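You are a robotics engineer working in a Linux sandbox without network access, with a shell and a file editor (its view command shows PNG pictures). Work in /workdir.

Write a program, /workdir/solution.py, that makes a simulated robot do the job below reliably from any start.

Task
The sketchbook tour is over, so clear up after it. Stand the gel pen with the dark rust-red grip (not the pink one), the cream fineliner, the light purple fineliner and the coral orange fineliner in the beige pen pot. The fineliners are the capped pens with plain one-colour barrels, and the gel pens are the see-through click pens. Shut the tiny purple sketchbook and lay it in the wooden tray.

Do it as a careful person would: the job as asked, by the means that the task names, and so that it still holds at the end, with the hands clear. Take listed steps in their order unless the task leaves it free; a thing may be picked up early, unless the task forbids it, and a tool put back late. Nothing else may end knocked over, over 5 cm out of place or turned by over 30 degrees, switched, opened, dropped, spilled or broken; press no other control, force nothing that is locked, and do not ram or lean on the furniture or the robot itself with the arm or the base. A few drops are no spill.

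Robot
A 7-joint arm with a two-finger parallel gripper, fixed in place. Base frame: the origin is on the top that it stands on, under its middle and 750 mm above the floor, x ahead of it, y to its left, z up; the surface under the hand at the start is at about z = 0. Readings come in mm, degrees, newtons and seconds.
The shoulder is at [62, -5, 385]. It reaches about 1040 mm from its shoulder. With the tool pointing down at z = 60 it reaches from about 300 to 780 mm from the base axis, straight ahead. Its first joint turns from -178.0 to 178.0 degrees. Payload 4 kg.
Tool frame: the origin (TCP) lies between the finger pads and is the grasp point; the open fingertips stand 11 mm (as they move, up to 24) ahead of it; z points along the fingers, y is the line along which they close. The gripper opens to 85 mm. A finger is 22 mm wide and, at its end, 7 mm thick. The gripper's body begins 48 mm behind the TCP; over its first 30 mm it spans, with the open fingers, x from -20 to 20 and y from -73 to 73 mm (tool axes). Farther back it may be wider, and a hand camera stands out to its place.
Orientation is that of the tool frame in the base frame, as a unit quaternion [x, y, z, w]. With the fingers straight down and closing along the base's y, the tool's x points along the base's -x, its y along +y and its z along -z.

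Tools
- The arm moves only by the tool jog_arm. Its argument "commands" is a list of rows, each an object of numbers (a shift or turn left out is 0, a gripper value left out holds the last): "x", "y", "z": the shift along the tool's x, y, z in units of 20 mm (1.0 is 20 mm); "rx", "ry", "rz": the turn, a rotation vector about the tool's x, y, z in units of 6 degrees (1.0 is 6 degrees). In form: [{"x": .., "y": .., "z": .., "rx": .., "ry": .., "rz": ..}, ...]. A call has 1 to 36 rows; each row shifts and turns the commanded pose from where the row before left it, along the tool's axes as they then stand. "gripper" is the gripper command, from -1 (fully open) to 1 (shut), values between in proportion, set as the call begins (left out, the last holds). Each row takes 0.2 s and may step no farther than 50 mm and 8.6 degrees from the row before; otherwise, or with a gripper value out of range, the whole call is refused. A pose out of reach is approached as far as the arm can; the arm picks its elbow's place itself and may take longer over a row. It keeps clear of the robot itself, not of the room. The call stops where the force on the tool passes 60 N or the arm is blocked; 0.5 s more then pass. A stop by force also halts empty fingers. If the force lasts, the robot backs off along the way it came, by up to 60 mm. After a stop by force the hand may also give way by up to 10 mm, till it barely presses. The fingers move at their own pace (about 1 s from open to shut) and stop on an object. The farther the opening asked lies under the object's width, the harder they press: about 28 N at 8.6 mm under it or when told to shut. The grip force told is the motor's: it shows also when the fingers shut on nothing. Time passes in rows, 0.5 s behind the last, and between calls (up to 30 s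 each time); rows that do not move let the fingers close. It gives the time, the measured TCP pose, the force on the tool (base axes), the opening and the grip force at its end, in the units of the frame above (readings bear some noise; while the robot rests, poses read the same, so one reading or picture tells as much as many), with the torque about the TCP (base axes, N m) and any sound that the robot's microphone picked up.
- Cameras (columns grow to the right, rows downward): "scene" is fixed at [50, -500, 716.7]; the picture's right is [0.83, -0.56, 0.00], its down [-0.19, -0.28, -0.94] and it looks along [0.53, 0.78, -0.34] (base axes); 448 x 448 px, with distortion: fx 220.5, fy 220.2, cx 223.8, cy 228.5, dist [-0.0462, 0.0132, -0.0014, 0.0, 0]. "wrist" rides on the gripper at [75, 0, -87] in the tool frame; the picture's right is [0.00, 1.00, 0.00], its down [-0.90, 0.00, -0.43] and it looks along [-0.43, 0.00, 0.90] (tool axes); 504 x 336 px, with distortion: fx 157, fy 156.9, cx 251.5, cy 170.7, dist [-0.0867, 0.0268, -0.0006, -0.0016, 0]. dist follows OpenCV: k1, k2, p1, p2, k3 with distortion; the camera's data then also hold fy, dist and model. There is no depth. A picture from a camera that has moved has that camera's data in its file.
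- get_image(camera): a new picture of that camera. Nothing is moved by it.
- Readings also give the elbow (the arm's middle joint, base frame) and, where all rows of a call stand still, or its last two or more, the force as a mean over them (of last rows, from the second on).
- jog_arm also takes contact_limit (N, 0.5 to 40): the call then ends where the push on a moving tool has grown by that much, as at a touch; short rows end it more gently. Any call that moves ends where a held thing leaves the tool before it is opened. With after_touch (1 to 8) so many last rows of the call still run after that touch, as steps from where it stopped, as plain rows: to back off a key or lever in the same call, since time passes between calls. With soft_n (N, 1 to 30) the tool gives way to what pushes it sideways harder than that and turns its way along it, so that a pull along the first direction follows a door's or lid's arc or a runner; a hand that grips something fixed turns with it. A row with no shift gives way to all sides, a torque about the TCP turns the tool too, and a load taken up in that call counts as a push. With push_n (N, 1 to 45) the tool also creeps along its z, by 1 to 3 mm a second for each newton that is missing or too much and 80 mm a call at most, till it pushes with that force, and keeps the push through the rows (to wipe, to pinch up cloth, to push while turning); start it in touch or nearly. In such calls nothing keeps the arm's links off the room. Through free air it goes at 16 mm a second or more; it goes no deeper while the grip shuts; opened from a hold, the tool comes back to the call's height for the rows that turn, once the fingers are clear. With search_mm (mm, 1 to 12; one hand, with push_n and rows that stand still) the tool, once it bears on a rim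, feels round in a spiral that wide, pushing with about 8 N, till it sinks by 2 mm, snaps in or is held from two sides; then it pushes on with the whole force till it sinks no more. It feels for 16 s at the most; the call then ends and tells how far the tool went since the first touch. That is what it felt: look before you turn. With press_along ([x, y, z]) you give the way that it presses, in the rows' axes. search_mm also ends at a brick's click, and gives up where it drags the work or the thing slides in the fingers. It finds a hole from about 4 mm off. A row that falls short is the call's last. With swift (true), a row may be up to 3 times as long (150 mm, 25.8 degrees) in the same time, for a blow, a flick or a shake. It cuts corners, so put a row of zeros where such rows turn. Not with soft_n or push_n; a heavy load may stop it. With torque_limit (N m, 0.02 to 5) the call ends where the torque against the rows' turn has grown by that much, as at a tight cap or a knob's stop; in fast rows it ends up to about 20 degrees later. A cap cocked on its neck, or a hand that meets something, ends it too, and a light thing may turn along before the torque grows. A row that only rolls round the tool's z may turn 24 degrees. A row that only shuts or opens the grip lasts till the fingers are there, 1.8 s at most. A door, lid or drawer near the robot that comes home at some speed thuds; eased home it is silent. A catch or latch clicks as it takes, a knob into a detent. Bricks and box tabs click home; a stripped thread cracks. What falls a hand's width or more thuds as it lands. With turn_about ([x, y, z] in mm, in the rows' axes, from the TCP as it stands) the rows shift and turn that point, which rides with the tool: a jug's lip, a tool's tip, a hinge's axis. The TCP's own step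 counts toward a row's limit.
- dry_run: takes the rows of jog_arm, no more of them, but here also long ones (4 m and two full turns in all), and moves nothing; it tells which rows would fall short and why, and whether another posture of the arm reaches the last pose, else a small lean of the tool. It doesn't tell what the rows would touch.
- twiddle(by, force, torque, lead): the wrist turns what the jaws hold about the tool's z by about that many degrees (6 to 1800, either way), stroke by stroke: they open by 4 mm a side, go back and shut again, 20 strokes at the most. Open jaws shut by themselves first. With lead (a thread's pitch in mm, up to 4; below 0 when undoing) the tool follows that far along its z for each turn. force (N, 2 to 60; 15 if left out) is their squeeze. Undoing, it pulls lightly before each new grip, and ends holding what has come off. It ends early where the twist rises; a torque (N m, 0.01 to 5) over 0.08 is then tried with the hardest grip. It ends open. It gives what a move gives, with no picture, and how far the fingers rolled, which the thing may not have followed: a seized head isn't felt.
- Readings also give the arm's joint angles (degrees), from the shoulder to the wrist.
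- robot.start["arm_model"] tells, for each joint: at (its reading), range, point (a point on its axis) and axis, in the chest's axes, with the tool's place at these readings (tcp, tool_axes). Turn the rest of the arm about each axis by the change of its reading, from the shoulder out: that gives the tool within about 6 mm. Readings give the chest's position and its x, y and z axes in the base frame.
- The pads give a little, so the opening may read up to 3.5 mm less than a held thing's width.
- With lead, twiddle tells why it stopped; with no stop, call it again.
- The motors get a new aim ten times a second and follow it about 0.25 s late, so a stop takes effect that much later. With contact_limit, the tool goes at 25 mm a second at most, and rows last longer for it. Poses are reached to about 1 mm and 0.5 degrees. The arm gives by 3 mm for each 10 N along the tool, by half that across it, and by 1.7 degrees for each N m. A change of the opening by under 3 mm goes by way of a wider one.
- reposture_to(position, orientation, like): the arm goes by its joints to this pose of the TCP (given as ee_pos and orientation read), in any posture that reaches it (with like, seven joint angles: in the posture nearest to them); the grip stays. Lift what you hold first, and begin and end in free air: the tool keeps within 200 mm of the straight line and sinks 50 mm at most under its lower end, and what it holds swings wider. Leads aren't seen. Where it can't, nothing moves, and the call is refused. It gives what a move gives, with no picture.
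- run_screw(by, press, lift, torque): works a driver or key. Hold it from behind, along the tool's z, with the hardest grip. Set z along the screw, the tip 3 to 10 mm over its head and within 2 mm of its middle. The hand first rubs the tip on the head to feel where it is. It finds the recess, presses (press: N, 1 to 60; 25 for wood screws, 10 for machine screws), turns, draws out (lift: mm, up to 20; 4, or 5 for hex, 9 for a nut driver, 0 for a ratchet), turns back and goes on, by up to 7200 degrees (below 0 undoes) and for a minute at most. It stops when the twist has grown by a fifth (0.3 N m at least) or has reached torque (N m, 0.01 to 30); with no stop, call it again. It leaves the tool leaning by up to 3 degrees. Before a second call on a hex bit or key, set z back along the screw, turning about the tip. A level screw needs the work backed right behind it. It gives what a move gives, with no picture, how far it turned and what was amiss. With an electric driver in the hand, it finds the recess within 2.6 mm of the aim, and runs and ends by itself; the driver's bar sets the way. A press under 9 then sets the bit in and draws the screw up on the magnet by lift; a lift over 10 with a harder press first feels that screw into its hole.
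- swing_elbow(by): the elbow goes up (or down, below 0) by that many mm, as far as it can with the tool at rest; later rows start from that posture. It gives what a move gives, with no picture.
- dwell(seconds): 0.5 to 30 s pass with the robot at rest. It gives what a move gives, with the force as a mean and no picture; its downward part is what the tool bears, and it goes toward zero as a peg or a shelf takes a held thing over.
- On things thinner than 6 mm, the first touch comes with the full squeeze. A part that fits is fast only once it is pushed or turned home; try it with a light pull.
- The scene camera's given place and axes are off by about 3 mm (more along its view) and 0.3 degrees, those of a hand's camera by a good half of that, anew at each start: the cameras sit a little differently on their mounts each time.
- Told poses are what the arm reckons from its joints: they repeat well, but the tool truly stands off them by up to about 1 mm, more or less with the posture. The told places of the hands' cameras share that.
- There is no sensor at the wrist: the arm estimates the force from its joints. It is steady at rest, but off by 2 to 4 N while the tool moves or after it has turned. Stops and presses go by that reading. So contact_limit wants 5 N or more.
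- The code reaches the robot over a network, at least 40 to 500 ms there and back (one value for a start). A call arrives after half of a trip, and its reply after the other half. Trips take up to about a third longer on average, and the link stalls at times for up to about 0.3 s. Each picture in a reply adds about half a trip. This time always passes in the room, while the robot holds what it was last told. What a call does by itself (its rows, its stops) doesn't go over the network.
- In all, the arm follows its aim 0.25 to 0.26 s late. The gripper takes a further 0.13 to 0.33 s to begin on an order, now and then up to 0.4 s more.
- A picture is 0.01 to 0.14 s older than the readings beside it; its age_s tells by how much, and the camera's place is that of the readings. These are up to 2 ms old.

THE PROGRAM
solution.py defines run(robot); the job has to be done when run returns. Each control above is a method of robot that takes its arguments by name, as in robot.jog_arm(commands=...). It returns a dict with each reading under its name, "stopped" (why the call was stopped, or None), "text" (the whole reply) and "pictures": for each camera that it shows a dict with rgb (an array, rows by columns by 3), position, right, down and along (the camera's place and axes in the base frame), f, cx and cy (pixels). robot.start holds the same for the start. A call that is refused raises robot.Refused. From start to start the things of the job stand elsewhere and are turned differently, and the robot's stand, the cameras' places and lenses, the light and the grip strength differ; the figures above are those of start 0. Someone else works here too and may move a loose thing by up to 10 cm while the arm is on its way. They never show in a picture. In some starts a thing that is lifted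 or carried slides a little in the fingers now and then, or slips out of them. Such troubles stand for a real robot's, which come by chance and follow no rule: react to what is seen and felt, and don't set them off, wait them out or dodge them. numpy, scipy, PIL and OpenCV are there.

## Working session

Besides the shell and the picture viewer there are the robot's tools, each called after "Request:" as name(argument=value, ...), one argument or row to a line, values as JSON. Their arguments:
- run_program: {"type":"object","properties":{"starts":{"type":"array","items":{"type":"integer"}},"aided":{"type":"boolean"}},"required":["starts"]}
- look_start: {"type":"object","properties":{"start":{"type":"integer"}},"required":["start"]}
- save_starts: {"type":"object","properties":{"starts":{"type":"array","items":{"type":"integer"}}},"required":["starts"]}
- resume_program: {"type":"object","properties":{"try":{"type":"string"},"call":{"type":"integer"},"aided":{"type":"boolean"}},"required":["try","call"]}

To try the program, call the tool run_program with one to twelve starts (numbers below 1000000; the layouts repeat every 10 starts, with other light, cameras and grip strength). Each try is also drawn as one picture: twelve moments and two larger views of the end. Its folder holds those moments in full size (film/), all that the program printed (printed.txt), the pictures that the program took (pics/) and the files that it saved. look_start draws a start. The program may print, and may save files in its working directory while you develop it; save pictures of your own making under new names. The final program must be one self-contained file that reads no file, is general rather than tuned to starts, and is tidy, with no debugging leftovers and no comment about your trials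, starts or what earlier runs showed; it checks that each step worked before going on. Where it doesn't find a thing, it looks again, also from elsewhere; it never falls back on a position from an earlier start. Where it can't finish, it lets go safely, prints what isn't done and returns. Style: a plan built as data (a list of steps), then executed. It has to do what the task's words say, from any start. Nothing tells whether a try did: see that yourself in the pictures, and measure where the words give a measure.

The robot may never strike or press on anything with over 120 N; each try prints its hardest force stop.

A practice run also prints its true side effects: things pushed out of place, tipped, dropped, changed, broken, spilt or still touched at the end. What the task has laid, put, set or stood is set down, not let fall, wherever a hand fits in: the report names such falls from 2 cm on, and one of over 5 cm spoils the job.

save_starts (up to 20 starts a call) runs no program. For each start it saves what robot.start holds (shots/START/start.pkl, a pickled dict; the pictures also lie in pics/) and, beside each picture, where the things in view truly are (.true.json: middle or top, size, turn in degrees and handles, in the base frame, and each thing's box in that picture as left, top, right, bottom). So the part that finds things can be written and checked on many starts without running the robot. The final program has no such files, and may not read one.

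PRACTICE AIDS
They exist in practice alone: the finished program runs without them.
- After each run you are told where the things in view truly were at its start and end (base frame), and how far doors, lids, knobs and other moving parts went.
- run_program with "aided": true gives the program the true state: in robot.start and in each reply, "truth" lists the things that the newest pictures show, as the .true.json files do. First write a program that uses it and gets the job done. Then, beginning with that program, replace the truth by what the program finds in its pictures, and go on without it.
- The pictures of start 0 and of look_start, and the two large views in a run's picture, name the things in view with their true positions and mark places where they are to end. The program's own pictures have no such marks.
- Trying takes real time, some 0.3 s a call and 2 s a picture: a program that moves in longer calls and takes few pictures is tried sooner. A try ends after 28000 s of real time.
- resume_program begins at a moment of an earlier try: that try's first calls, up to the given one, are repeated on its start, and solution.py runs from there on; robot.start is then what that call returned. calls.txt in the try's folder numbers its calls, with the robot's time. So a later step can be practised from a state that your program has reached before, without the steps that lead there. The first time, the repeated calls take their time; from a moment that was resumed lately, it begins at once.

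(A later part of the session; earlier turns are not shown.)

```bash
cd /workdir; ls; ls runs | tail -20; wc -l src/*.py dev/*.py; cat src/a_head.py src/b_arm.py
```

```text
dev
pics
runs
shots
solution.py
src
start0
v
004_start4
004_start5
004_start6
004_start7
004_start8
004_start9
005_start11
005_start15
006_start12
006_start13
006_start16
006_start20
007_start14
007_start17
007_start18
007_start19
007_start21
007_start25
007_start27
007_start28
   54 src/a_head.py
  248 src/b_arm.py
  157 src/c_view.py
  283 src/d_find.py
  151 src/e_eyes.py
  274 src/f_job.py
   20 dev/ana.py
   40 dev/base0.py
   20 dev/collect.py
   36 dev/data.py
   61 dev/exp1.py
   43 dev/kin0.py
   11 dev/mont.py
   48 dev/spy.py
 1446 total
"""Clears the desk: four pens go into the pen pot, the tiny sketchbook is shut and laid in the tray.

Lengths are in mm and angles in degrees, in the robot's base frame unless a name says otherwise.
"""
from collections import namedtuple
from contextlib import suppress
from itertools import product

import cv2
import numpy as np
from scipy import ndimage
from scipy.optimize import minimize
from scipy.spatial.transform import Rotation

UP = np.array([0.0, 0.0, 1.0])


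class Setback(Exception):
    """An attempt did not work out; the step may be tried again."""


class OutOfReach(Setback):
    """No posture or way was found; nothing has moved."""


def heading(azimuth):
    """Level unit vector(s) of the given azimuth(s)."""
    angle = np.radians(azimuth)
    return np.stack([np.cos(angle), np.sin(angle), np.zeros_like(angle)], -1)


def azimuth_of(vector):
    return float(np.degrees(np.arctan2(vector[1], vector[0])))


def at_height(point, z):
    return np.array([point[0], point[1], z], float)


def apart(a, b):
    """Level distance of two points."""
    return float(np.hypot(a[0] - b[0], a[1] - b[1]))


def turn(axis, angle):
    return Rotation.from_euler(axis, angle, degrees=True).as_matrix()


def tool_axes(azimuth, pitch=0.0, roll=0.0):
    """Fingers down and the camera towards the azimuth; pitch swings the fingers to that side."""
    side = heading(azimuth)
    return np.column_stack([side, np.cross(-UP, side), -UP]) @ turn("y", pitch) @ turn("x", roll)


# ---------------------------------------------------------------- moving

Pose = namedtuple("Pose", "position axes")
Option = namedtuple("Option", "cost poses detail")
Column = namedtuple("Column", "centre radius bottom top")

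FULL_OPENING = 85.0
FINGER_HALF_WIDTH = 11.0
CLUTTER_HEIGHT = 45.0
STAND_BOX = np.array([[-100.0, -145.0, 0.0], [125.0, 220.0, 105.0]])
# The hand as balls in the tool frame: x, y, z, radius.
HAND_BALLS = np.array([[82, 0, -102, 24], [-45, 0, -100, 22], [60, 30, -150, 25], [60, -30, -150, 25],
                       [0, 0, -70, 32], [0, 45, -62, 24], [0, -45, -62, 24], [0, 0, -110, 42],
                       [0, 0, -170, 45], [0, 0, -240, 48]], float)


def fingertip_reach(opening):
    """How far the fingertips stand ahead of the TCP at this opening."""
    return float(np.interp(opening, [0, 17, 35, 50, 65, 75, 85], [24.2, 24.2, 23.3, 21.4, 18.2, 15.2, 11.2]))


class Kinematics:
    """The arm's model, to choose postures and paths before moving."""

    def __init__(self, start):
        model, chest = start["arm_model"], np.array(start["chest position"])
        self.zero = np.array(model["at"])
        self.limits = np.array(model["range"])
        self.points = np.array(model["point"]) + chest
        self.axes = np.array(model["axis"]) / np.linalg.norm(model["axis"], axis=1, keepdims=True)
        self.tool = Pose(np.array(model["tcp"]) + chest,
                         Rotation.from_matrix(np.array(model["tool_axes"]).T).as_matrix())
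        self.base = at_height(self.points[0], 0)

    def forward(self, joints):
        """The tool's pose, and a point and the axis of every joint."""
        total, shift, points, axes = np.eye(3), np.zeros(3), [], []
        turns = Rotation.from_rotvec(self.axes * (joints - self.zero)[:, None], degrees=True).as_matrix()
        for point, axis, own in zip(self.points, self.axes, turns):
            points.append(total @ point + shift)
            axes.append(total @ axis)
            shift = shift + total @ (point - own @ point)
            total = total @ own
        return Pose(total @ self.tool.position + shift, total @ self.tool.axes), np.array(points), np.array(axes)

    def solve(self, pose, seed, free=(0, 1, 3, 4, 5, 6)):
        """Joints near the seed that give the pose, or None. With three free joints, only the wrist is placed."""
        joints, free = np.array(seed, float), list(free)
        hand_length = np.linalg.norm(self.tool.position - self.points[5])
        for _ in range(40):
            now, points, axes = self.forward(joints)
            if len(free) == 3:
                error = (pose.position - hand_length * pose.axes[:, 2] - points[5]) / 300
                slope = np.cross(axes, points[5] - points).T[:, free] / 300
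            else:
                error = np.r_[(pose.position - now.position) / 300,
                              Rotation.from_matrix(pose.axes @ now.axes.T).as_rotvec()]
                slope = np.vstack([np.cross(axes, now.position - points).T / 300, axes.T])[:, free]
            if np.linalg.norm(error) < 2e-3:
                return joints
            step = np.linalg.solve(slope.T @ slope + 1e-3 * np.eye(len(free)), slope.T @ error)
            joints[free] += np.degrees(step * min(1.0, 0.4 / (np.abs(step).max() + 1e-9)))
        return None

    def postures(self, pose):
        """Postures with the elbow well up that give the pose."""
        bearing = azimuth_of(pose.position - 300 * pose.axes[:, 2] - self.base)
        for swivel in (0, -20, 20, -40, 40):
            arm = self.solve(pose, [bearing, 45, swivel, 85, 0, 0, 0], free=(0, 1, 3))
            if arm is None:
                return
            rest = self.forward(arm)[0].axes.T @ pose.axes
            a, b, c = Rotation.from_matrix(rest).as_euler("ZYZ", degrees=True)
            for wrist in ([-a, -b, -c], [180 - a, b, 180 - c]):
                joints = self.solve(pose, np.r_[arm[:4], (np.array(wrist) + 180) % 360 - 180])
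                if joints is not None:
                    yield joints

    def margin(self, joints):
        return min((joints - self.limits[:, 0]).min(), (self.limits[:, 1] - joints).min())


class Arm:
    """Moves the tool, clear of the tall things that it has been told of."""

    def __init__(self, robot):
        self.robot = robot
        self.state = robot.start
        self.model = Kinematics(robot.start)
        self.obstacles = {}
        self.load = np.zeros((0, 4))

    @property
    def pose(self):
        return Pose(np.array(self.state["ee_pos"], float), Rotation.from_quat(self.state["orientation"]).as_matrix())

    @property
    def joints(self):
        return np.array(self.state["joint angles"], float)

    @property
    def opening(self):
        return self.state["gripper_width"]

    def clearance(self, joints, opening, floor=None, ignoring=()):
        """The least gap between hand, forearm and load and the obstacles."""
        pose, points, _ = self.model.forward(joints)
        half, tip = opening / 2, fingertip_reach(opening)
        fingers = [[0, side * (half + out), tip - back, radius]
                   for side in (-1, 1) for out, back, radius in ((2, 10, 12), (10, 36, 16), (20, 60, 20))]
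        hand = np.vstack([HAND_BALLS, fingers, self.load])
        centres = np.vstack([hand[:, :3] @ pose.axes.T + pose.position, np.linspace(points[5], points[3], 5)])
        radii = np.r_[hand[:, 3], np.full(5, 52.0)]
        gaps = [np.linalg.norm(centres - np.clip(centres, *STAND_BOX), axis=1)]
        for column in (column for name, column in self.obstacles.items() if name not in ignoring):
            beside = np.linalg.norm(centres[:, :2] - column.centre[:2], axis=1) - column.radius
            beyond = np.maximum(centres[:, 2] - column.top, column.bottom - centres[:, 2])
            gaps.append(np.hypot(np.maximum(beside, 0), np.maximum(beyond, 0))
                        + np.minimum(np.maximum(beside, beyond), 0))
        if floor is not None:
            gaps.append(centres[:, 2] - floor)
        return float((np.min(gaps, axis=0) - radii).min())

    def strain(self, joints, poses, opening, ignoring):
        """What it costs to run through the poses from this posture; infinite where that cannot be done."""
        worst = 0.0
        for pose in poses:
            joints = self.model.solve(pose, joints)
            if joints is None:
                return np.inf
            margin, gap = self.model.margin(joints), self.clearance(joints, opening, ignoring=ignoring)
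            if margin < 5 or gap < 2:
                return np.inf
            worst = max(worst, 0.8 * abs(joints[2]) + 6 * max(0, 22 - margin)
                        + 4 * max(0, 18 - abs(joints[5])) + 4 * max(0, 25 - gap))
        return worst

    def choose(self, options, opening, ignoring=()):
        """The best of the options that can be carried out, and the posture to begin it in."""
        least, best = np.inf, None
        for option in sorted(options, key=lambda option: option.cost):
            if option.cost >= least:
                break
            for joints in self.model.postures(option.poses[0]):
                cost = option.cost + 0.12 * np.abs(joints - self.joints).sum()
                if cost < least:
                    cost += self.strain(joints, option.poses, opening, ignoring)
                if cost < least:
                    least, best = cost, (option, joints)
        if best is None:
            raise OutOfReach("no clear posture reaches there")
        return best

    def jog(self, poses, step=30.0, **extras):
        """Runs straight through the poses, step mm a row; tells whether something stopped the move."""
        rows, here = [], self.pose
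        for there in poses:
            shift = there.position - here.position
            spin = Rotation.from_matrix(here.axes.T @ there.axes).as_rotvec(degrees=True)
            count = int(max(1, np.ceil(np.linalg.norm(shift) / step), np.ceil(np.linalg.norm(spin) / 6)))
            for index in range(count):
                axes = here.axes @ Rotation.from_rotvec(spin * index / count, degrees=True).as_matrix()
                row = np.r_[axes.T @ shift / 20, spin / 6] / count
                rows.append(dict(zip(("x", "y", "z", "rx", "ry", "rz"), row.tolist())))
            here = there
        for first in range(0, len(rows), 36):
            self.state = self.robot.jog_arm(commands=rows[first:first + 36], **extras)
            if self.state["stopped"]:
                return True
        return False

    def move(self, pose, step=30.0):
        if self.jog([pose], step):
            raise Setback(f"a move was stopped ({self.state['stopped']})")
        if np.linalg.norm(self.pose.position - pose.position) > 5:
            raise Setback("a move fell short")

    def shift(self, offset, step=30.0):
        self.move(Pose(self.pose.position + offset, self.pose.axes), step)

    def feel(self, pose, force=6.0):
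        """Creeps to the pose; tells whether it touched something on the way."""
        return self.jog([pose], 2.5, contact_limit=force)

    def grip(self, opening):
        command = float(np.clip(1 - 2 * opening / FULL_OPENING, -1, 1))
        self.state = self.robot.jog_arm(commands=[{}], gripper=command)

    def detour(self, joints, lift, pull):
        """The posture with the tool lifted and drawn in towards the base, or None."""
        pose = self.model.forward(joints)[0]
        inward = heading(azimuth_of(self.model.base - pose.position))
        found = self.model.solve(Pose(pose.position + lift * UP + pull * inward, pose.axes), joints, free=(0, 1, 3))
        return found if found is not None and self.model.margin(found) > 1 else None

    def route(self, goal):
        """Postures that lead to the goal, over the clutter and round the obstacles."""
        def gap(joints):
            return self.clearance(joints, self.opening, CLUTTER_HEIGHT)

        start = self.joints
        wanted = min(30.0, gap(start) - 3, gap(goal) - 3)
        routes = [[goal]]
        for lift, pull in ((40, 0), (0, 80), (80, 30), (130, 50), (60, 160), (190, 80), (150, 200), (60, -100)):
            routes.append([self.detour((start + goal) / 2, lift, pull), goal])
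            routes.append([self.detour(start, lift, pull), goal])
            routes.append([self.detour(goal, lift, pull), goal])
            routes.append([self.detour(start, lift, pull), self.detour(goal, lift, pull), goal])
        widest, best = -np.inf, None
        for stops in routes:
            if any(stop is None for stop in stops):
                continue
            least = min(gap(joints) for a, b in zip([start] + stops, stops)
                        for joints in np.linspace(a, b, 4 + int(np.abs(b - a).max() / 5)))
            if least >= wanted:
                return stops
            if least > widest:
                widest, best = least, stops
        if widest < min(wanted, 2.0):
            raise OutOfReach("no clear way leads there")
        return best

    def travel(self, pose, goal):
        """Goes by the joints to the pose, ending in the goal posture."""
        stops = self.route(goal)
        for stop in stops[:-1]:
            self.reposture(self.model.forward(stop)[0], stop)
        self.reposture(pose, goal)

    def reposture(self, pose, joints, splits=3):
        """One move by the joints; a long or refused one is made in two halves."""
        if np.abs(joints - self.joints)[:6].max() <= 70 or not splits:
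            try:
                self.state = self.robot.reposture_to(
                    position=pose.position.tolist(), like=joints.tolist(),
                    orientation=Rotation.from_matrix(pose.axes).as_quat().tolist())
            except self.robot.Refused as refusal:
                if not splits:
                    raise Setback(f"a move was refused ({refusal})") from refusal
            else:
                if self.state["stopped"]:
                    raise Setback(f"a move was stopped ({self.state['stopped']})")
                return
        middle = (self.joints + joints) / 2
        self.reposture(self.model.forward(middle)[0], middle, splits - 1)
        self.reposture(pose, joints, splits - 1)
```

```bash
cd /workdir; cat src/c_view.py src/d_find.py
```

```text
# ---------------------------------------------------------------- pictures

# A colour is soft ranges (none, full, full, none) of hue and saturation in the plane of log(R/G) and
# log(B/G), and of log brightness over the desk's. The blue desk serves as the white balance.
Colour = namedtuple("Colour", "hue saturation brightness")
DESK_TINT = np.array([-0.34, 0.10, 0.0], np.float32)
COLOURS = {
    "desk": Colour((143, 151, 178, 190), (0.10, 0.17, 0.62, 0.80), (-2.0, -1.6, 1.0, 1.5)),
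    "cream": Colour((-140, -118, -72, -55), (0.05, 0.10, 0.42, 0.55), (-1.1, -0.7, 1.0, 1.5)),
    "lilac": Colour((85, 108, 141, 151), (0.10, 0.16, 0.48, 0.62), (-0.9, -0.5, 1.0, 1.5)),
    "coral": Colour((-32, -22, -2, 8), (0.12, 0.30, 0.82, 1.00), (-1.0, -0.6, 1.0, 1.5)),
    "rust": Colour((-38, -29, -8, 0), (0.20, 0.50, 1.80, 2.20), (-1.6, -1.2, 0.3, 0.6)),
    "red": Colour((-42, -30, 14, 30), (0.08, 0.30, 1.80, 2.20), (-1.6, -1.2, 1.0, 1.5)),
    "wood": Colour((-84, -74, -48, -38), (0.28, 0.42, 1.10, 1.40), (-1.8, -1.3, 1.0, 1.5)),
    "beige": Colour((-150, -110, -52, -30), (0.01, 0.04, 0.38, 0.50), (-1.3, -0.9, 1.0, 1.5)),
    "plum": Colour((15, 38, 92, 122), (0.08, 0.15, 0.55, 0.75), (-2.8, -2.4, -0.5, -0.2)),
    "white": Colour(None, (-1, 0, 0.11, 0.20), (-0.65, -0.35, 1.5, 2.0)),
    "dark": Colour(None, (-1, 0, 3.0, 4.0), (-9, -8, -0.5, 0.05)),
}
# Parts of the wrist picture that the hand hides: their left halves, as (column, row).
OPEN_HAND = np.array([[252, 264], [208, 264], [196, 274], [188, 254], [201, 214], [199, 189], [176, 191],
                      [132, 232], [100, 234], [0, 322], [0, 336], [252, 336]])
WORKING_HAND = np.array([[252, 178], [184, 180], [132, 228], [100, 234], [0, 322], [0, 336], [252, 336]])
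HAND_WITH_PEN = np.vstack([[[252, 0], [237, 0], [241, 178]], WORKING_HAND[1:]])
HAND_WITH_BOOK = np.vstack([[[252, 155], [205, 155]], WORKING_HAND[1:]])
# Edges of an open finger and of the palm in the tool frame, as (start, end, offset to the free side).
HAND_EDGES = [([7, 42.5, 9.5], [-7, 42.5, 9.5], [0, -0.8, 0]), ([-9.5, 42.5, 4], [-9.5, 42.5, -22], [0, -0.8, 0]),
              ([9.7, 43, 9.5], [9.7, 47, 9.5], [0.7, 0, 0.4]), ([7.5, 10.5, -48], [7.5, 14.5, -48], [0.4, 0, 0.4])]


class View:
    """A picture with its camera."""

    def __init__(self, picture, correction=0.0, hidden=None):
        self.rgb = picture["rgb"].astype(np.float32)
        self.eye = np.array(picture["position"], float) + correction
        self.axes = np.array([picture["right"], picture["down"], picture["along"]], float)
        self.focal = np.array([picture["f"], picture.get("fy", picture["f"])], float)
        self.middle = np.array([picture["cx"], picture["cy"]], float)
        self.lens = np.array(picture.get("dist", np.zeros(5)), float)
        self.seen = np.ones(self.rgb.shape[:2], np.float32)
        if hidden is not None:
            for outline in (hidden, hidden * [-1, 1] + [self.rgb.shape[1] - 1, 0]):
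                cv2.fillPoly(self.seen, [outline.astype(np.int32)], 0)
        unclipped = np.interp(cv2.GaussianBlur(self.rgb, (0, 0), 0.6), [0, 245, 255], [10, 255, 295])
        red, green, blue = np.moveaxis(np.log(unclipped).astype(np.float32), -1, 0)
        self.tone = np.dstack([red - green, blue - green, np.max([red, green, blue], axis=0)])
        bluish = np.all((self.tone > [-0.7, 0.0, 4.0]) & (self.tone < [-0.2, 0.3, 9.0]), axis=-1)
        self.tone -= np.median(self.tone[bluish], axis=0) - DESK_TINT if bluish.sum() > 500 else [0, 0, 5.0]
        self.maps = {}

    def shows(self, name):
        """How much each pixel is of the named colour, from 0 to 1; "not ..." gives the opposite."""
        if name not in self.maps:
            colour = COLOURS[name.removeprefix("not ")]
            warm, cool, brightness = np.moveaxis(self.tone, -1, 0)
            share = (np.interp(np.hypot(warm, cool), colour.saturation, [0, 1, 1, 0])
                     * np.interp(brightness, colour.brightness, [0, 1, 1, 0]))
            if colour.hue:
                hue = (np.degrees(np.arctan2(cool, warm)) - colour.hue[0]) % 360 + colour.hue[0]
                share *= np.interp(hue, colour.hue, [0, 1, 1, 0])
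            self.maps[name] = ((1 - share if name.startswith("not ") else share) * self.seen).astype(np.float32)
        return self.maps[name]

    def clutter(self):
        """Where something lies on the desk: other colours, and the desk's own where it is lighter than round about."""
        grey = self.rgb.mean(axis=2).astype(np.uint8)
        return np.maximum(self.shows("not desk"), grey > 1.25 * cv2.medianBlur(grey, 41)).astype(np.float32)

    def project(self, points):
        """Pixels (column, row) of points; those behind the camera fall far outside the picture."""
        local = (np.asarray(points, float) - self.eye) @ self.axes.T
        depth = np.maximum(local[..., 2], 1e-3)
        x, y = np.clip(local[..., 0] / depth, -5, 5), np.clip(local[..., 1] / depth, -5, 5)
        k1, k2, p1, p2, k3 = self.lens
        r2 = x * x + y * y
        gain = 1 + r2 * (k1 + r2 * (k2 + r2 * k3))
        bent = np.stack([x * gain + 2 * p1 * x * y + p2 * (r2 + 2 * x * x),
                         y * gain + p1 * (r2 + 2 * y * y) + 2 * p2 * x * y], -1)
        return bent * self.focal + self.middle

    def sample(self, image, points):
        """An image's values where the points (an array of rows of points) appear; 0 outside it."""
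        pixels = self.project(points).astype(np.float32)
        return cv2.remap(image, pixels[..., 0], pixels[..., 1], cv2.INTER_LINEAR)

    def share(self, colour, points):
        """For each row of points, the colour's share of those in view; at least a third of them count."""
        seen = self.sample(self.seen, points).mean(axis=1)
        return self.sample(self.shows(colour), points).mean(axis=1) / np.maximum(seen, 1 / 3)

    def ground(self, mask, z):
        """The points at height z, within the arm's surroundings, that the mask's pixels show."""
        pixels = np.argwhere(mask)[:, None, ::-1].astype(float)
        if not len(pixels):
            return np.zeros((0, 3))
        matrix = np.array([[self.focal[0], 0, self.middle[0]], [0, self.focal[1], self.middle[1]], [0, 0, 1]])
        rays = np.c_[cv2.undistortPoints(pixels, matrix, self.lens)[:, 0], np.ones(len(pixels))] @ self.axes
        rays = rays[rays[:, 2] < -0.05]
        points = self.eye + rays * ((z - self.eye[2]) / rays[:, 2:])
        return points[np.hypot(points[:, 0], points[:, 1]) < 1400]


def lattice(xs, ys, z):
    return np.array([[x, y, z] for x in xs for y in ys], float)


def ring(radius, z, count=24):
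    return radius * heading(np.arange(count) * 360 / count) + z * UP


def placed(points, places):
    """A thing's own points for each of its places (x, y, azimuth)."""
    places = np.atleast_2d(places)
    along, across = heading(places[:, 2])[:, None], heading(places[:, 2] + 90)[:, None]
    return (places * [1, 1, 0])[:, None] + points[:, :1] * along + points[:, 1:2] * across + points[:, 2:] * UP


def climb(score, start, steps, rounds=5):
    """Pattern search for the highest score; score takes rows of parameters."""
    moves = np.array(list(product(*[(0, -1, 1) if step else (0,) for step in steps]))) * steps
    best, top = np.array(start, float), 0.0
    for scale in 0.5 ** np.arange(rounds):
        for _ in range(12):
            scores = score(best + scale * moves)
            best, top = best + scale * moves[scores.argmax()], float(scores.max())
            if scores.argmax() == 0:
                break
    return best, top


def straddle(edges, count=10):
    """Points on the one and on the other side of straight edges, each given as (start, end, offset)."""
    return [np.vstack([np.linspace(start, end, count) + side * np.array(offset) for start, end, offset in edges])
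            for side in (-1, 1)]


def mount_error(shots):
    """Where the wrist camera truly sits, less where it is told to (tool axes), from the open hand's outline.

    shots: (picture, pose) pairs, taken with the fingers fully open.
    """
    sides = [np.vstack([points, points * [1, -1, 1]]) for points in straddle(HAND_EDGES)]
    views = [(View(picture), pose) for picture, pose in shots]

    def contrast(errors):
        total = 0.0
        for view, pose in views:
            dark, light = (view.sample(view.rgb, (points - errors[:, None]) @ pose.axes.T + pose.position)
                           for points in sides)
            total = total + (light - dark).mean(axis=(1, 2))
        return total

    starts = np.array(list(product((-2.0, 0.0, 2.0), repeat=3)))
    return climb(contrast, starts[contrast(starts).argmax()], [1, 1, 1])[0]


# ---------------------------------------------------------------- finding things

class Sighting(namedtuple("Sighting", "score centre azimuth cover", defaults=[0.0])):
    """Where a thing was seen. The centre lies on what the thing rests on."""

    def at(self, points):
        """Where points of the thing's own frame are."""
        return self.centre + np.asarray(points, float) @ turn("z", self.azimuth).T


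NOTHING = Sighting(0.0, np.zeros(3), 0.0)
CELL = 8.0
GRID = np.dstack(np.meshgrid(np.arange(-1200, 1200, CELL), np.arange(-1200, 1200, CELL), [0.0]))


def seeds(view, colour, z, spacing, allowed, most=400):
    """Places, some spacing apart, where the colour shows most."""
    points = view.ground(view.shows(colour) > 0.25, z)
    points = points[allowed(points)][:30000]
    if not len(points):
        return points
    points = points[np.argsort(-view.sample(cv2.blur(view.shows(colour), (3, 3)), points[None])[0])]
    first = np.unique(np.round(points[:, :2] / spacing), axis=0, return_index=True)[1]
    return points[np.sort(first)][:most]


class Pattern:
    """A thing that is known by patches of colour: pairs of a colour and points in the thing's own frame."""
    look_height = 200.0
    sure = 0.6

    def __init__(self, name, patches, spacing, azimuths):
        self.name, self.patches, self.spacing, self.azimuths = name, patches, spacing, azimuths

    def score(self, view, places):
        shares = [view.sample(view.shows(colour), placed(points, places)).mean(axis=1)
                  for colour, points in self.patches]
        return np.prod(np.array(shares) * 0.98 + 0.02, axis=0) ** (2 / len(shares))

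    def find(self, view, allowed):
        colour, points = self.patches[0]
        key = points.mean(axis=0)
        spots = seeds(view, colour, key[2], self.spacing, allowed)
        if not len(spots):
            return NOTHING
        places = np.array([np.c_[(spots - key[0] * heading(azimuth))[:, :2], np.full(len(spots), azimuth)]
                           for azimuth in self.azimuths])
        scores = np.array([self.score(view, row) for row in places]).ravel()
        steps = [self.spacing, self.spacing, 4 if len(self.azimuths) > 1 else 0]
        place, score = max((climb(lambda rows: self.score(view, rows), start, steps)
                            for start in places.reshape(-1, 3)[np.argsort(-scores)[:4]]), key=lambda fit: fit[1])
        return Sighting(score, at_height(place, 0), place[2])


class Pen(Pattern):
    """A pen that lies on the desk. Its own x runs along it, from its middle to the end that goes in first.

    marks: (colour, from, to) along it; trace: the colour that shows its line; steps: where its colour changes.
    """
    sure = 0.8
    radius = 5.0

    def __init__(self, name, length, marks, trace, steps, opening, overhangs, flip_cost):
        self.length, self.trace = length, trace
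        self.opening, self.overhangs, self.flip_cost = opening, overhangs, flip_cost
        key, z = marks[0][0], self.radius
        patches = [(colour, lattice(np.linspace(first, last, 10), (-1.5, 0, 1.5), z)) for colour, first, last in marks]
        span = np.concatenate([np.linspace(first, last, 8) for colour, first, last in marks if colour == key])
        patches += [("not " + key, lattice(span, [side], z)) for side in (-9, 9)]
        super().__init__(name, patches, 5.0, np.arange(0, 360, 6.0))
        self.steps = straddle([([x, -2, z], [x, 2, z], [1.5, 0, 0]) for x in steps], 4)
        self.plain = all(colour == key for colour, _, _ in marks)
        self.body = np.vstack([lattice(np.linspace(first, last, 10), [0], z)
                               for colour, first, last in marks if not colour.startswith("not ")])

    def find(self, view, allowed):
        found = super().find(view, allowed)
        return self.refine(view, found) if found.score > 0.3 else found

    def refine(self, view, found):
        """Centres the sighting on the pen's colour across it, and on its steps of colour along it."""
        along, across = np.arange(4 - self.length / 2, self.length / 2 - 3), np.arange(-9, 9.1, 0.5)
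        place = np.r_[found.centre[:2], found.azimuth]
        for _ in range(2):
            points = placed(lattice(along, across, self.radius), place).reshape(len(along), -1, 3)
            share = view.sample(view.shows(self.trace), points)
            width = share.sum(axis=1) / 2
            good = width > 4
            if good.sum() < 30:
                return found
            if self.plain:
                good &= width < np.median(width[good]) + 1.2
            slope, offset = np.polyfit(along[good], (share @ across / 2)[good] / width[good], 1)
            place += np.r_[offset * heading(place[2] + 90)[:2], np.degrees(np.arctan(slope))]
        places = place + np.arange(-10, 10.5, 0.5)[:, None] * heading(place[2])
        one, other = (placed(points, places) for points in self.steps)
        contrast = np.sqrt(np.linalg.norm(view.sample(view.rgb, one) - view.sample(view.rgb, other), axis=-1))
        place = places[(contrast * (view.sample(view.seen, one) * view.sample(view.seen, other) > 0.99)).sum(1).argmax()]
        cap_behind = self.plain and width[:32].mean() > width[-32:].mean()
        return Sighting(found.score, at_height(place, 0), place[2] + 180 * cap_behind)

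    def standing(self, view, pot):
        """How well the view shows this pen sticking out of the pot, from 0 to 1."""
        feet, props = (np.array(points) for points in zip(*product(ring(27, POT.floor, 16), ring(29, POT.height, 60))))
        ways = (props - feet) / np.linalg.norm(props - feet, axis=1, keepdims=True)
        heights = np.linspace(100 if self.plain else self.length - 18, self.length - 4, 8)
        points = pot.centre + feet[:, None] + heights[:, None] * ways[:, None]
        aside = np.cross(ways, points[:, -1] - view.eye)
        aside = (2 * aside / np.linalg.norm(aside, axis=1, keepdims=True))[:, None]
        return float(view.sample(view.shows(self.trace), np.hstack([points - aside, points + aside])).mean(axis=1).max())


def fineliner(name, colour):
    cuts = np.linspace(-73, 73, 4)
    return Pen(name, 150.0, [(colour, first, last) for first, last in zip(cuts, cuts[1:])], colour, (-75, 75),
               opening=17.0, overhangs={30: 0, 15: 15, 38: 20}, flip_cost=60)


def gel_pen(name, colour):
    """Known by its rubber grip, its see-through barrel and its button."""
    return Pen(name, 142.0, [(colour, 22, 60), ("not red", -42, -16), ("red", -69, -52)], "red", (-71, -49, 63),
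               opening=21.0, overhangs={28: 0, 34: 5}, flip_cost=150)


class Tray(Pattern):
    look_height = 290.0
    half = np.array([100.0, 55.0])
    floor = 8.0
    rim = 18.0
    trace = "wood"

    def __init__(self):
        def border(x, y):
            return np.vstack([lattice(np.linspace(-x, x, 14), (-y, y), self.rim),
                              lattice((-x, x), np.linspace(-y, y, 10), self.rim)])

        self.body = lattice(np.linspace(-85, 85, 9), np.linspace(-40, 40, 5), self.floor)
        super().__init__("wooden tray",
                         [("wood", self.body),
                          ("wood", np.vstack([border(*self.half - gap) for gap in (2, 6)])),
                          ("not wood", np.vstack([border(*self.half + gap) for gap in (3, 8, 16)]))],
                         12.0, np.arange(0, 180, 10.0))

    def holds(self, found, point, margin=0.0):
        return bool(np.all(np.abs((point - found.centre) @ turn("z", found.azimuth))[:2] < self.half - margin))


class LampFoot(Pattern):
    sure = 0.7

    def __init__(self):
        super().__init__("lamp", [("white", np.vstack([ring(25, 15), ring(50, 15)])), ("white", ring(68, 15)),
                                  ("desk", ring(92, 8, 30)[:17])], 25.0, np.arange(0, 360, 30.0))


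class Pot:
    name = "pen pot"
    look_height = 290.0
    sure = 0.66
    radius = 39.0
    height = 88.0
    floor = 7.0
    trace = "not desk"
    body = np.vstack([ring(30, z) for z in (20, 35, 50)])

    def outline(self, view, places, gap):
        """Points that lie by the gap outside the pot's silhouette: on the rim, the foot and both flanks."""
        around, feet = ring(1.0, 0.0, 36), (places * [1, 1, 0])[:, None]
        to_eye = (view.eye - feet) * [1, 1, 0]
        on_rim = (to_eye * around).sum(axis=-1, keepdims=True) < self.radius
        grazing = np.arccos(self.radius / np.maximum(np.linalg.norm(to_eye, axis=-1), self.radius))
        flanks = heading(np.degrees(np.arctan2(to_eye[..., 1], to_eye[..., 0]) + grazing * np.tile([-1, 1], 6)))
        return feet + np.hstack([(self.radius + gap) * around + on_rim * self.height * UP,
                                 (self.radius + gap) * flanks + np.linspace(20, 80, 12)[:, None] * UP])

    def score(self, view, places):
        share = view.share
        hollow = placed(np.vstack([ring(10, self.height, 6), ring(22, self.height, 12)]), places)
        return (share("beige", placed(ring(35.5, self.height), places)) * share("not desk", hollow) ** 2
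                * np.minimum(1, 0.1 + 3 * share("dark", hollow))
                * share("not desk", self.outline(view, places, -4)) ** 2
                * share("desk", self.outline(view, places, 6))) ** 0.5

    def rim_fit(self, view, places):
        """High where the light rim stands out from the wall inside it, and the pot from the desk round it."""
        def step(one, other, channel, low, high):
            seen = view.sample(view.seen, one) * view.sample(view.seen, other) > 0.99
            rise = (view.sample(view.tone, one) - view.sample(view.tone, other))[..., channel]
            return (np.clip(rise, low, high) * seen).mean(axis=1)

        inner, top, outer = (placed(ring(radius, self.height, 72), places) for radius in (32.5, 37, 41.5))
        return (step(top, inner, 2, -0.1, 0.3) + step(top, outer, 2, -0.1, 0.2)
                + step(self.outline(view, places, -1.5), self.outline(view, places, 1.5), 0, 0, 0.4))

    def find(self, view, allowed):
        covered = view.sample(1 - view.shows("desk"), GRID + self.height * UP) > 0.5
        places = GRID[covered][allowed(GRID[covered])][:30000]
        if not len(places):
            return NOTHING
        place, score = climb(lambda rows: self.score(view, rows), places[self.score(view, places).argmax()], [4, 4, 0])
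        near = place + lattice(range(-5, 6), range(-5, 6), 0)
        place = climb(lambda rows: self.rim_fit(view, rows), near[self.rim_fit(view, near).argmax()], [0.5, 0.5, 0])[0]
        return Sighting(score, at_height(place, 0), 0.0)


class Book:
    """The sketchbook. Its own x runs from the spine to the fore-edge; cover is the angle that it is open by."""
    name = "tiny sketchbook"
    look_height = 180.0
    sure = 0.78
    half = np.array([19.0, 26.5])
    thickness = 10.0
    cover_width = 35.0
    hinge = np.array([-16.0, 0.0, 5.0])
    patch = np.arange(-70.0, 70.0)
    trace = "not desk"
    body = lattice(np.linspace(-13, 13, 4), np.linspace(-20, 20, 6), thickness)

    def cover_point(self, angle, out, side=0.0, over=0.0):
        """A point of the cover, so far out from the hinge and so far over its outer face."""
        return self.hinge + turn("y", -angle) @ [out, side, self.thickness - self.hinge[2] + over]

    def draw(self, view, origin, fit):
        """The plum and the white that the book would show on the level patch round the origin."""
        x, y = self.half
        corners = np.array([[-1, -1], [1, -1], [1, 1], [-1, 1]])
        back = np.c_[corners * self.half, np.full(4, 1.0)]
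        page = np.c_[corners * [16.5, 24.0], np.full(4, self.thickness - 1)]
        cover = np.array([self.cover_point(fit[3], u * x - self.hinge[0], v * y) for u, v in corners])
        points = placed(np.vstack([back, page, cover]), fit[:3])[0] + (origin[2] - self.thickness) * UP
        points = view.eye + (points - view.eye) * ((origin[2] - view.eye[2]) / (points[:, 2:] - view.eye[2]))
        cells = np.round(((points - origin)[:, :2] - self.patch[0] + 1 / 3) * 3 * 16).astype(np.int32)
        drawing = np.zeros((3 * len(self.patch), 3 * len(self.patch), 2), np.uint8)
        for polygon, paint in ((cv2.convexHull(cells[:8]), (255, 0)), (cells[4:8], (0, 255)), (cells[8:], (255, 0))):
            cv2.fillConvexPoly(drawing, polygon, paint, shift=4)
        return cv2.resize(drawing, None, fx=1 / 3, fy=1 / 3, interpolation=cv2.INTER_AREA) / np.float32(255)

    def find(self, view, allowed, level=0.0):
        plum = cv2.morphologyEx((view.shows("plum") > 0.4).astype(np.uint8), cv2.MORPH_OPEN, np.ones((2, 2), np.uint8))
        labels, count = ndimage.label(plum, np.ones((3, 3)))
        sizes = ndimage.sum(view.shows("plum"), labels, np.arange(1, count + 1))
        blobs = (view.ground(labels == index + 1, level + self.thickness) for index in np.argsort(-sizes)[:25])
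        middles = [blob.mean(axis=0) for blob in blobs if len(blob) > 5 and allowed(blob).mean() > 0.5]
        return max((self.fit(view, middle) for middle in middles[:3]), key=lambda found: found.score, default=NOTHING)

    def fit(self, view, origin):
        cells = origin + np.dstack(np.meshgrid(self.patch, self.patch, [0.0]))
        shown = np.dstack([view.sample(view.shows(colour), cells) for colour in ("plum", "white")])
        plum = ndimage.binary_opening(shown[..., 0] > 0.3, iterations=2)
        plum = ndimage.binary_propagation(plum & (np.linalg.norm(cells - origin, axis=-1) < 12), mask=plum)
        if not plum.any():
            return NOTHING
        off_cover = ndimage.distance_transform_edt(~plum)
        book = ndimage.binary_propagation(off_cover < 4, mask=(off_cover < 4) | (shown[..., 1] > 0.3) & (off_cover < 38))
        shown = cv2.GaussianBlur(shown * np.dstack([ndimage.binary_dilation(book, iterations=5), book]), (0, 0), 2)
        seen = view.sample(view.seen, cells)[..., None]

        def overlap(fit):
            drawn = cv2.GaussianBlur(seen * self.draw(view, origin, np.r_[fit[:3], np.clip(fit[3], 0, 180)]), (0, 0), 2)
            common = (drawn * shown).sum()
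            return common / (((drawn - shown) ** 2).sum() + common + 1)

        starts = []
        for azimuth, cover in product(range(0, 360, 20), (0, 60, 115, 170)):
            weights = self.draw(view, origin, np.r_[origin[:2], azimuth, cover])[..., :1] + 1e-9
            drift = (cells * weights).sum(axis=(0, 1)) / weights.sum() - origin
            starts.append(np.r_[(origin - drift)[:2], azimuth, cover])
        starts.sort(key=overlap, reverse=True)
        chosen = starts[:3] + [next(start for start in starts[3:] if start[3] == cover) for cover in (0, 115)]
        best = min((minimize(lambda fit: -overlap(fit), start, method="Nelder-Mead",
                             options={"initial_simplex": start + np.vstack([np.zeros(4), np.diag([5, 5, 10, 20])]),
                                      "xatol": 0.2, "fatol": 1e-3}) for start in chosen), key=lambda result: result.fun)
        return Sighting(-best.fun, at_height(best.x, origin[2] - self.thickness), best.x[2],
                        float(np.clip(best.x[3], 0, 180)))


GEL_PEN = gel_pen("rust-red gel pen", "rust")
CREAM_PEN = fineliner("cream fineliner", "cream")
PURPLE_PEN = fineliner("light purple fineliner", "lilac")
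CORAL_PEN = fineliner("coral fineliner", "coral")
POT, TRAY, BOOK, LAMP = Pot(), Tray(), Book(), LampFoot()
```

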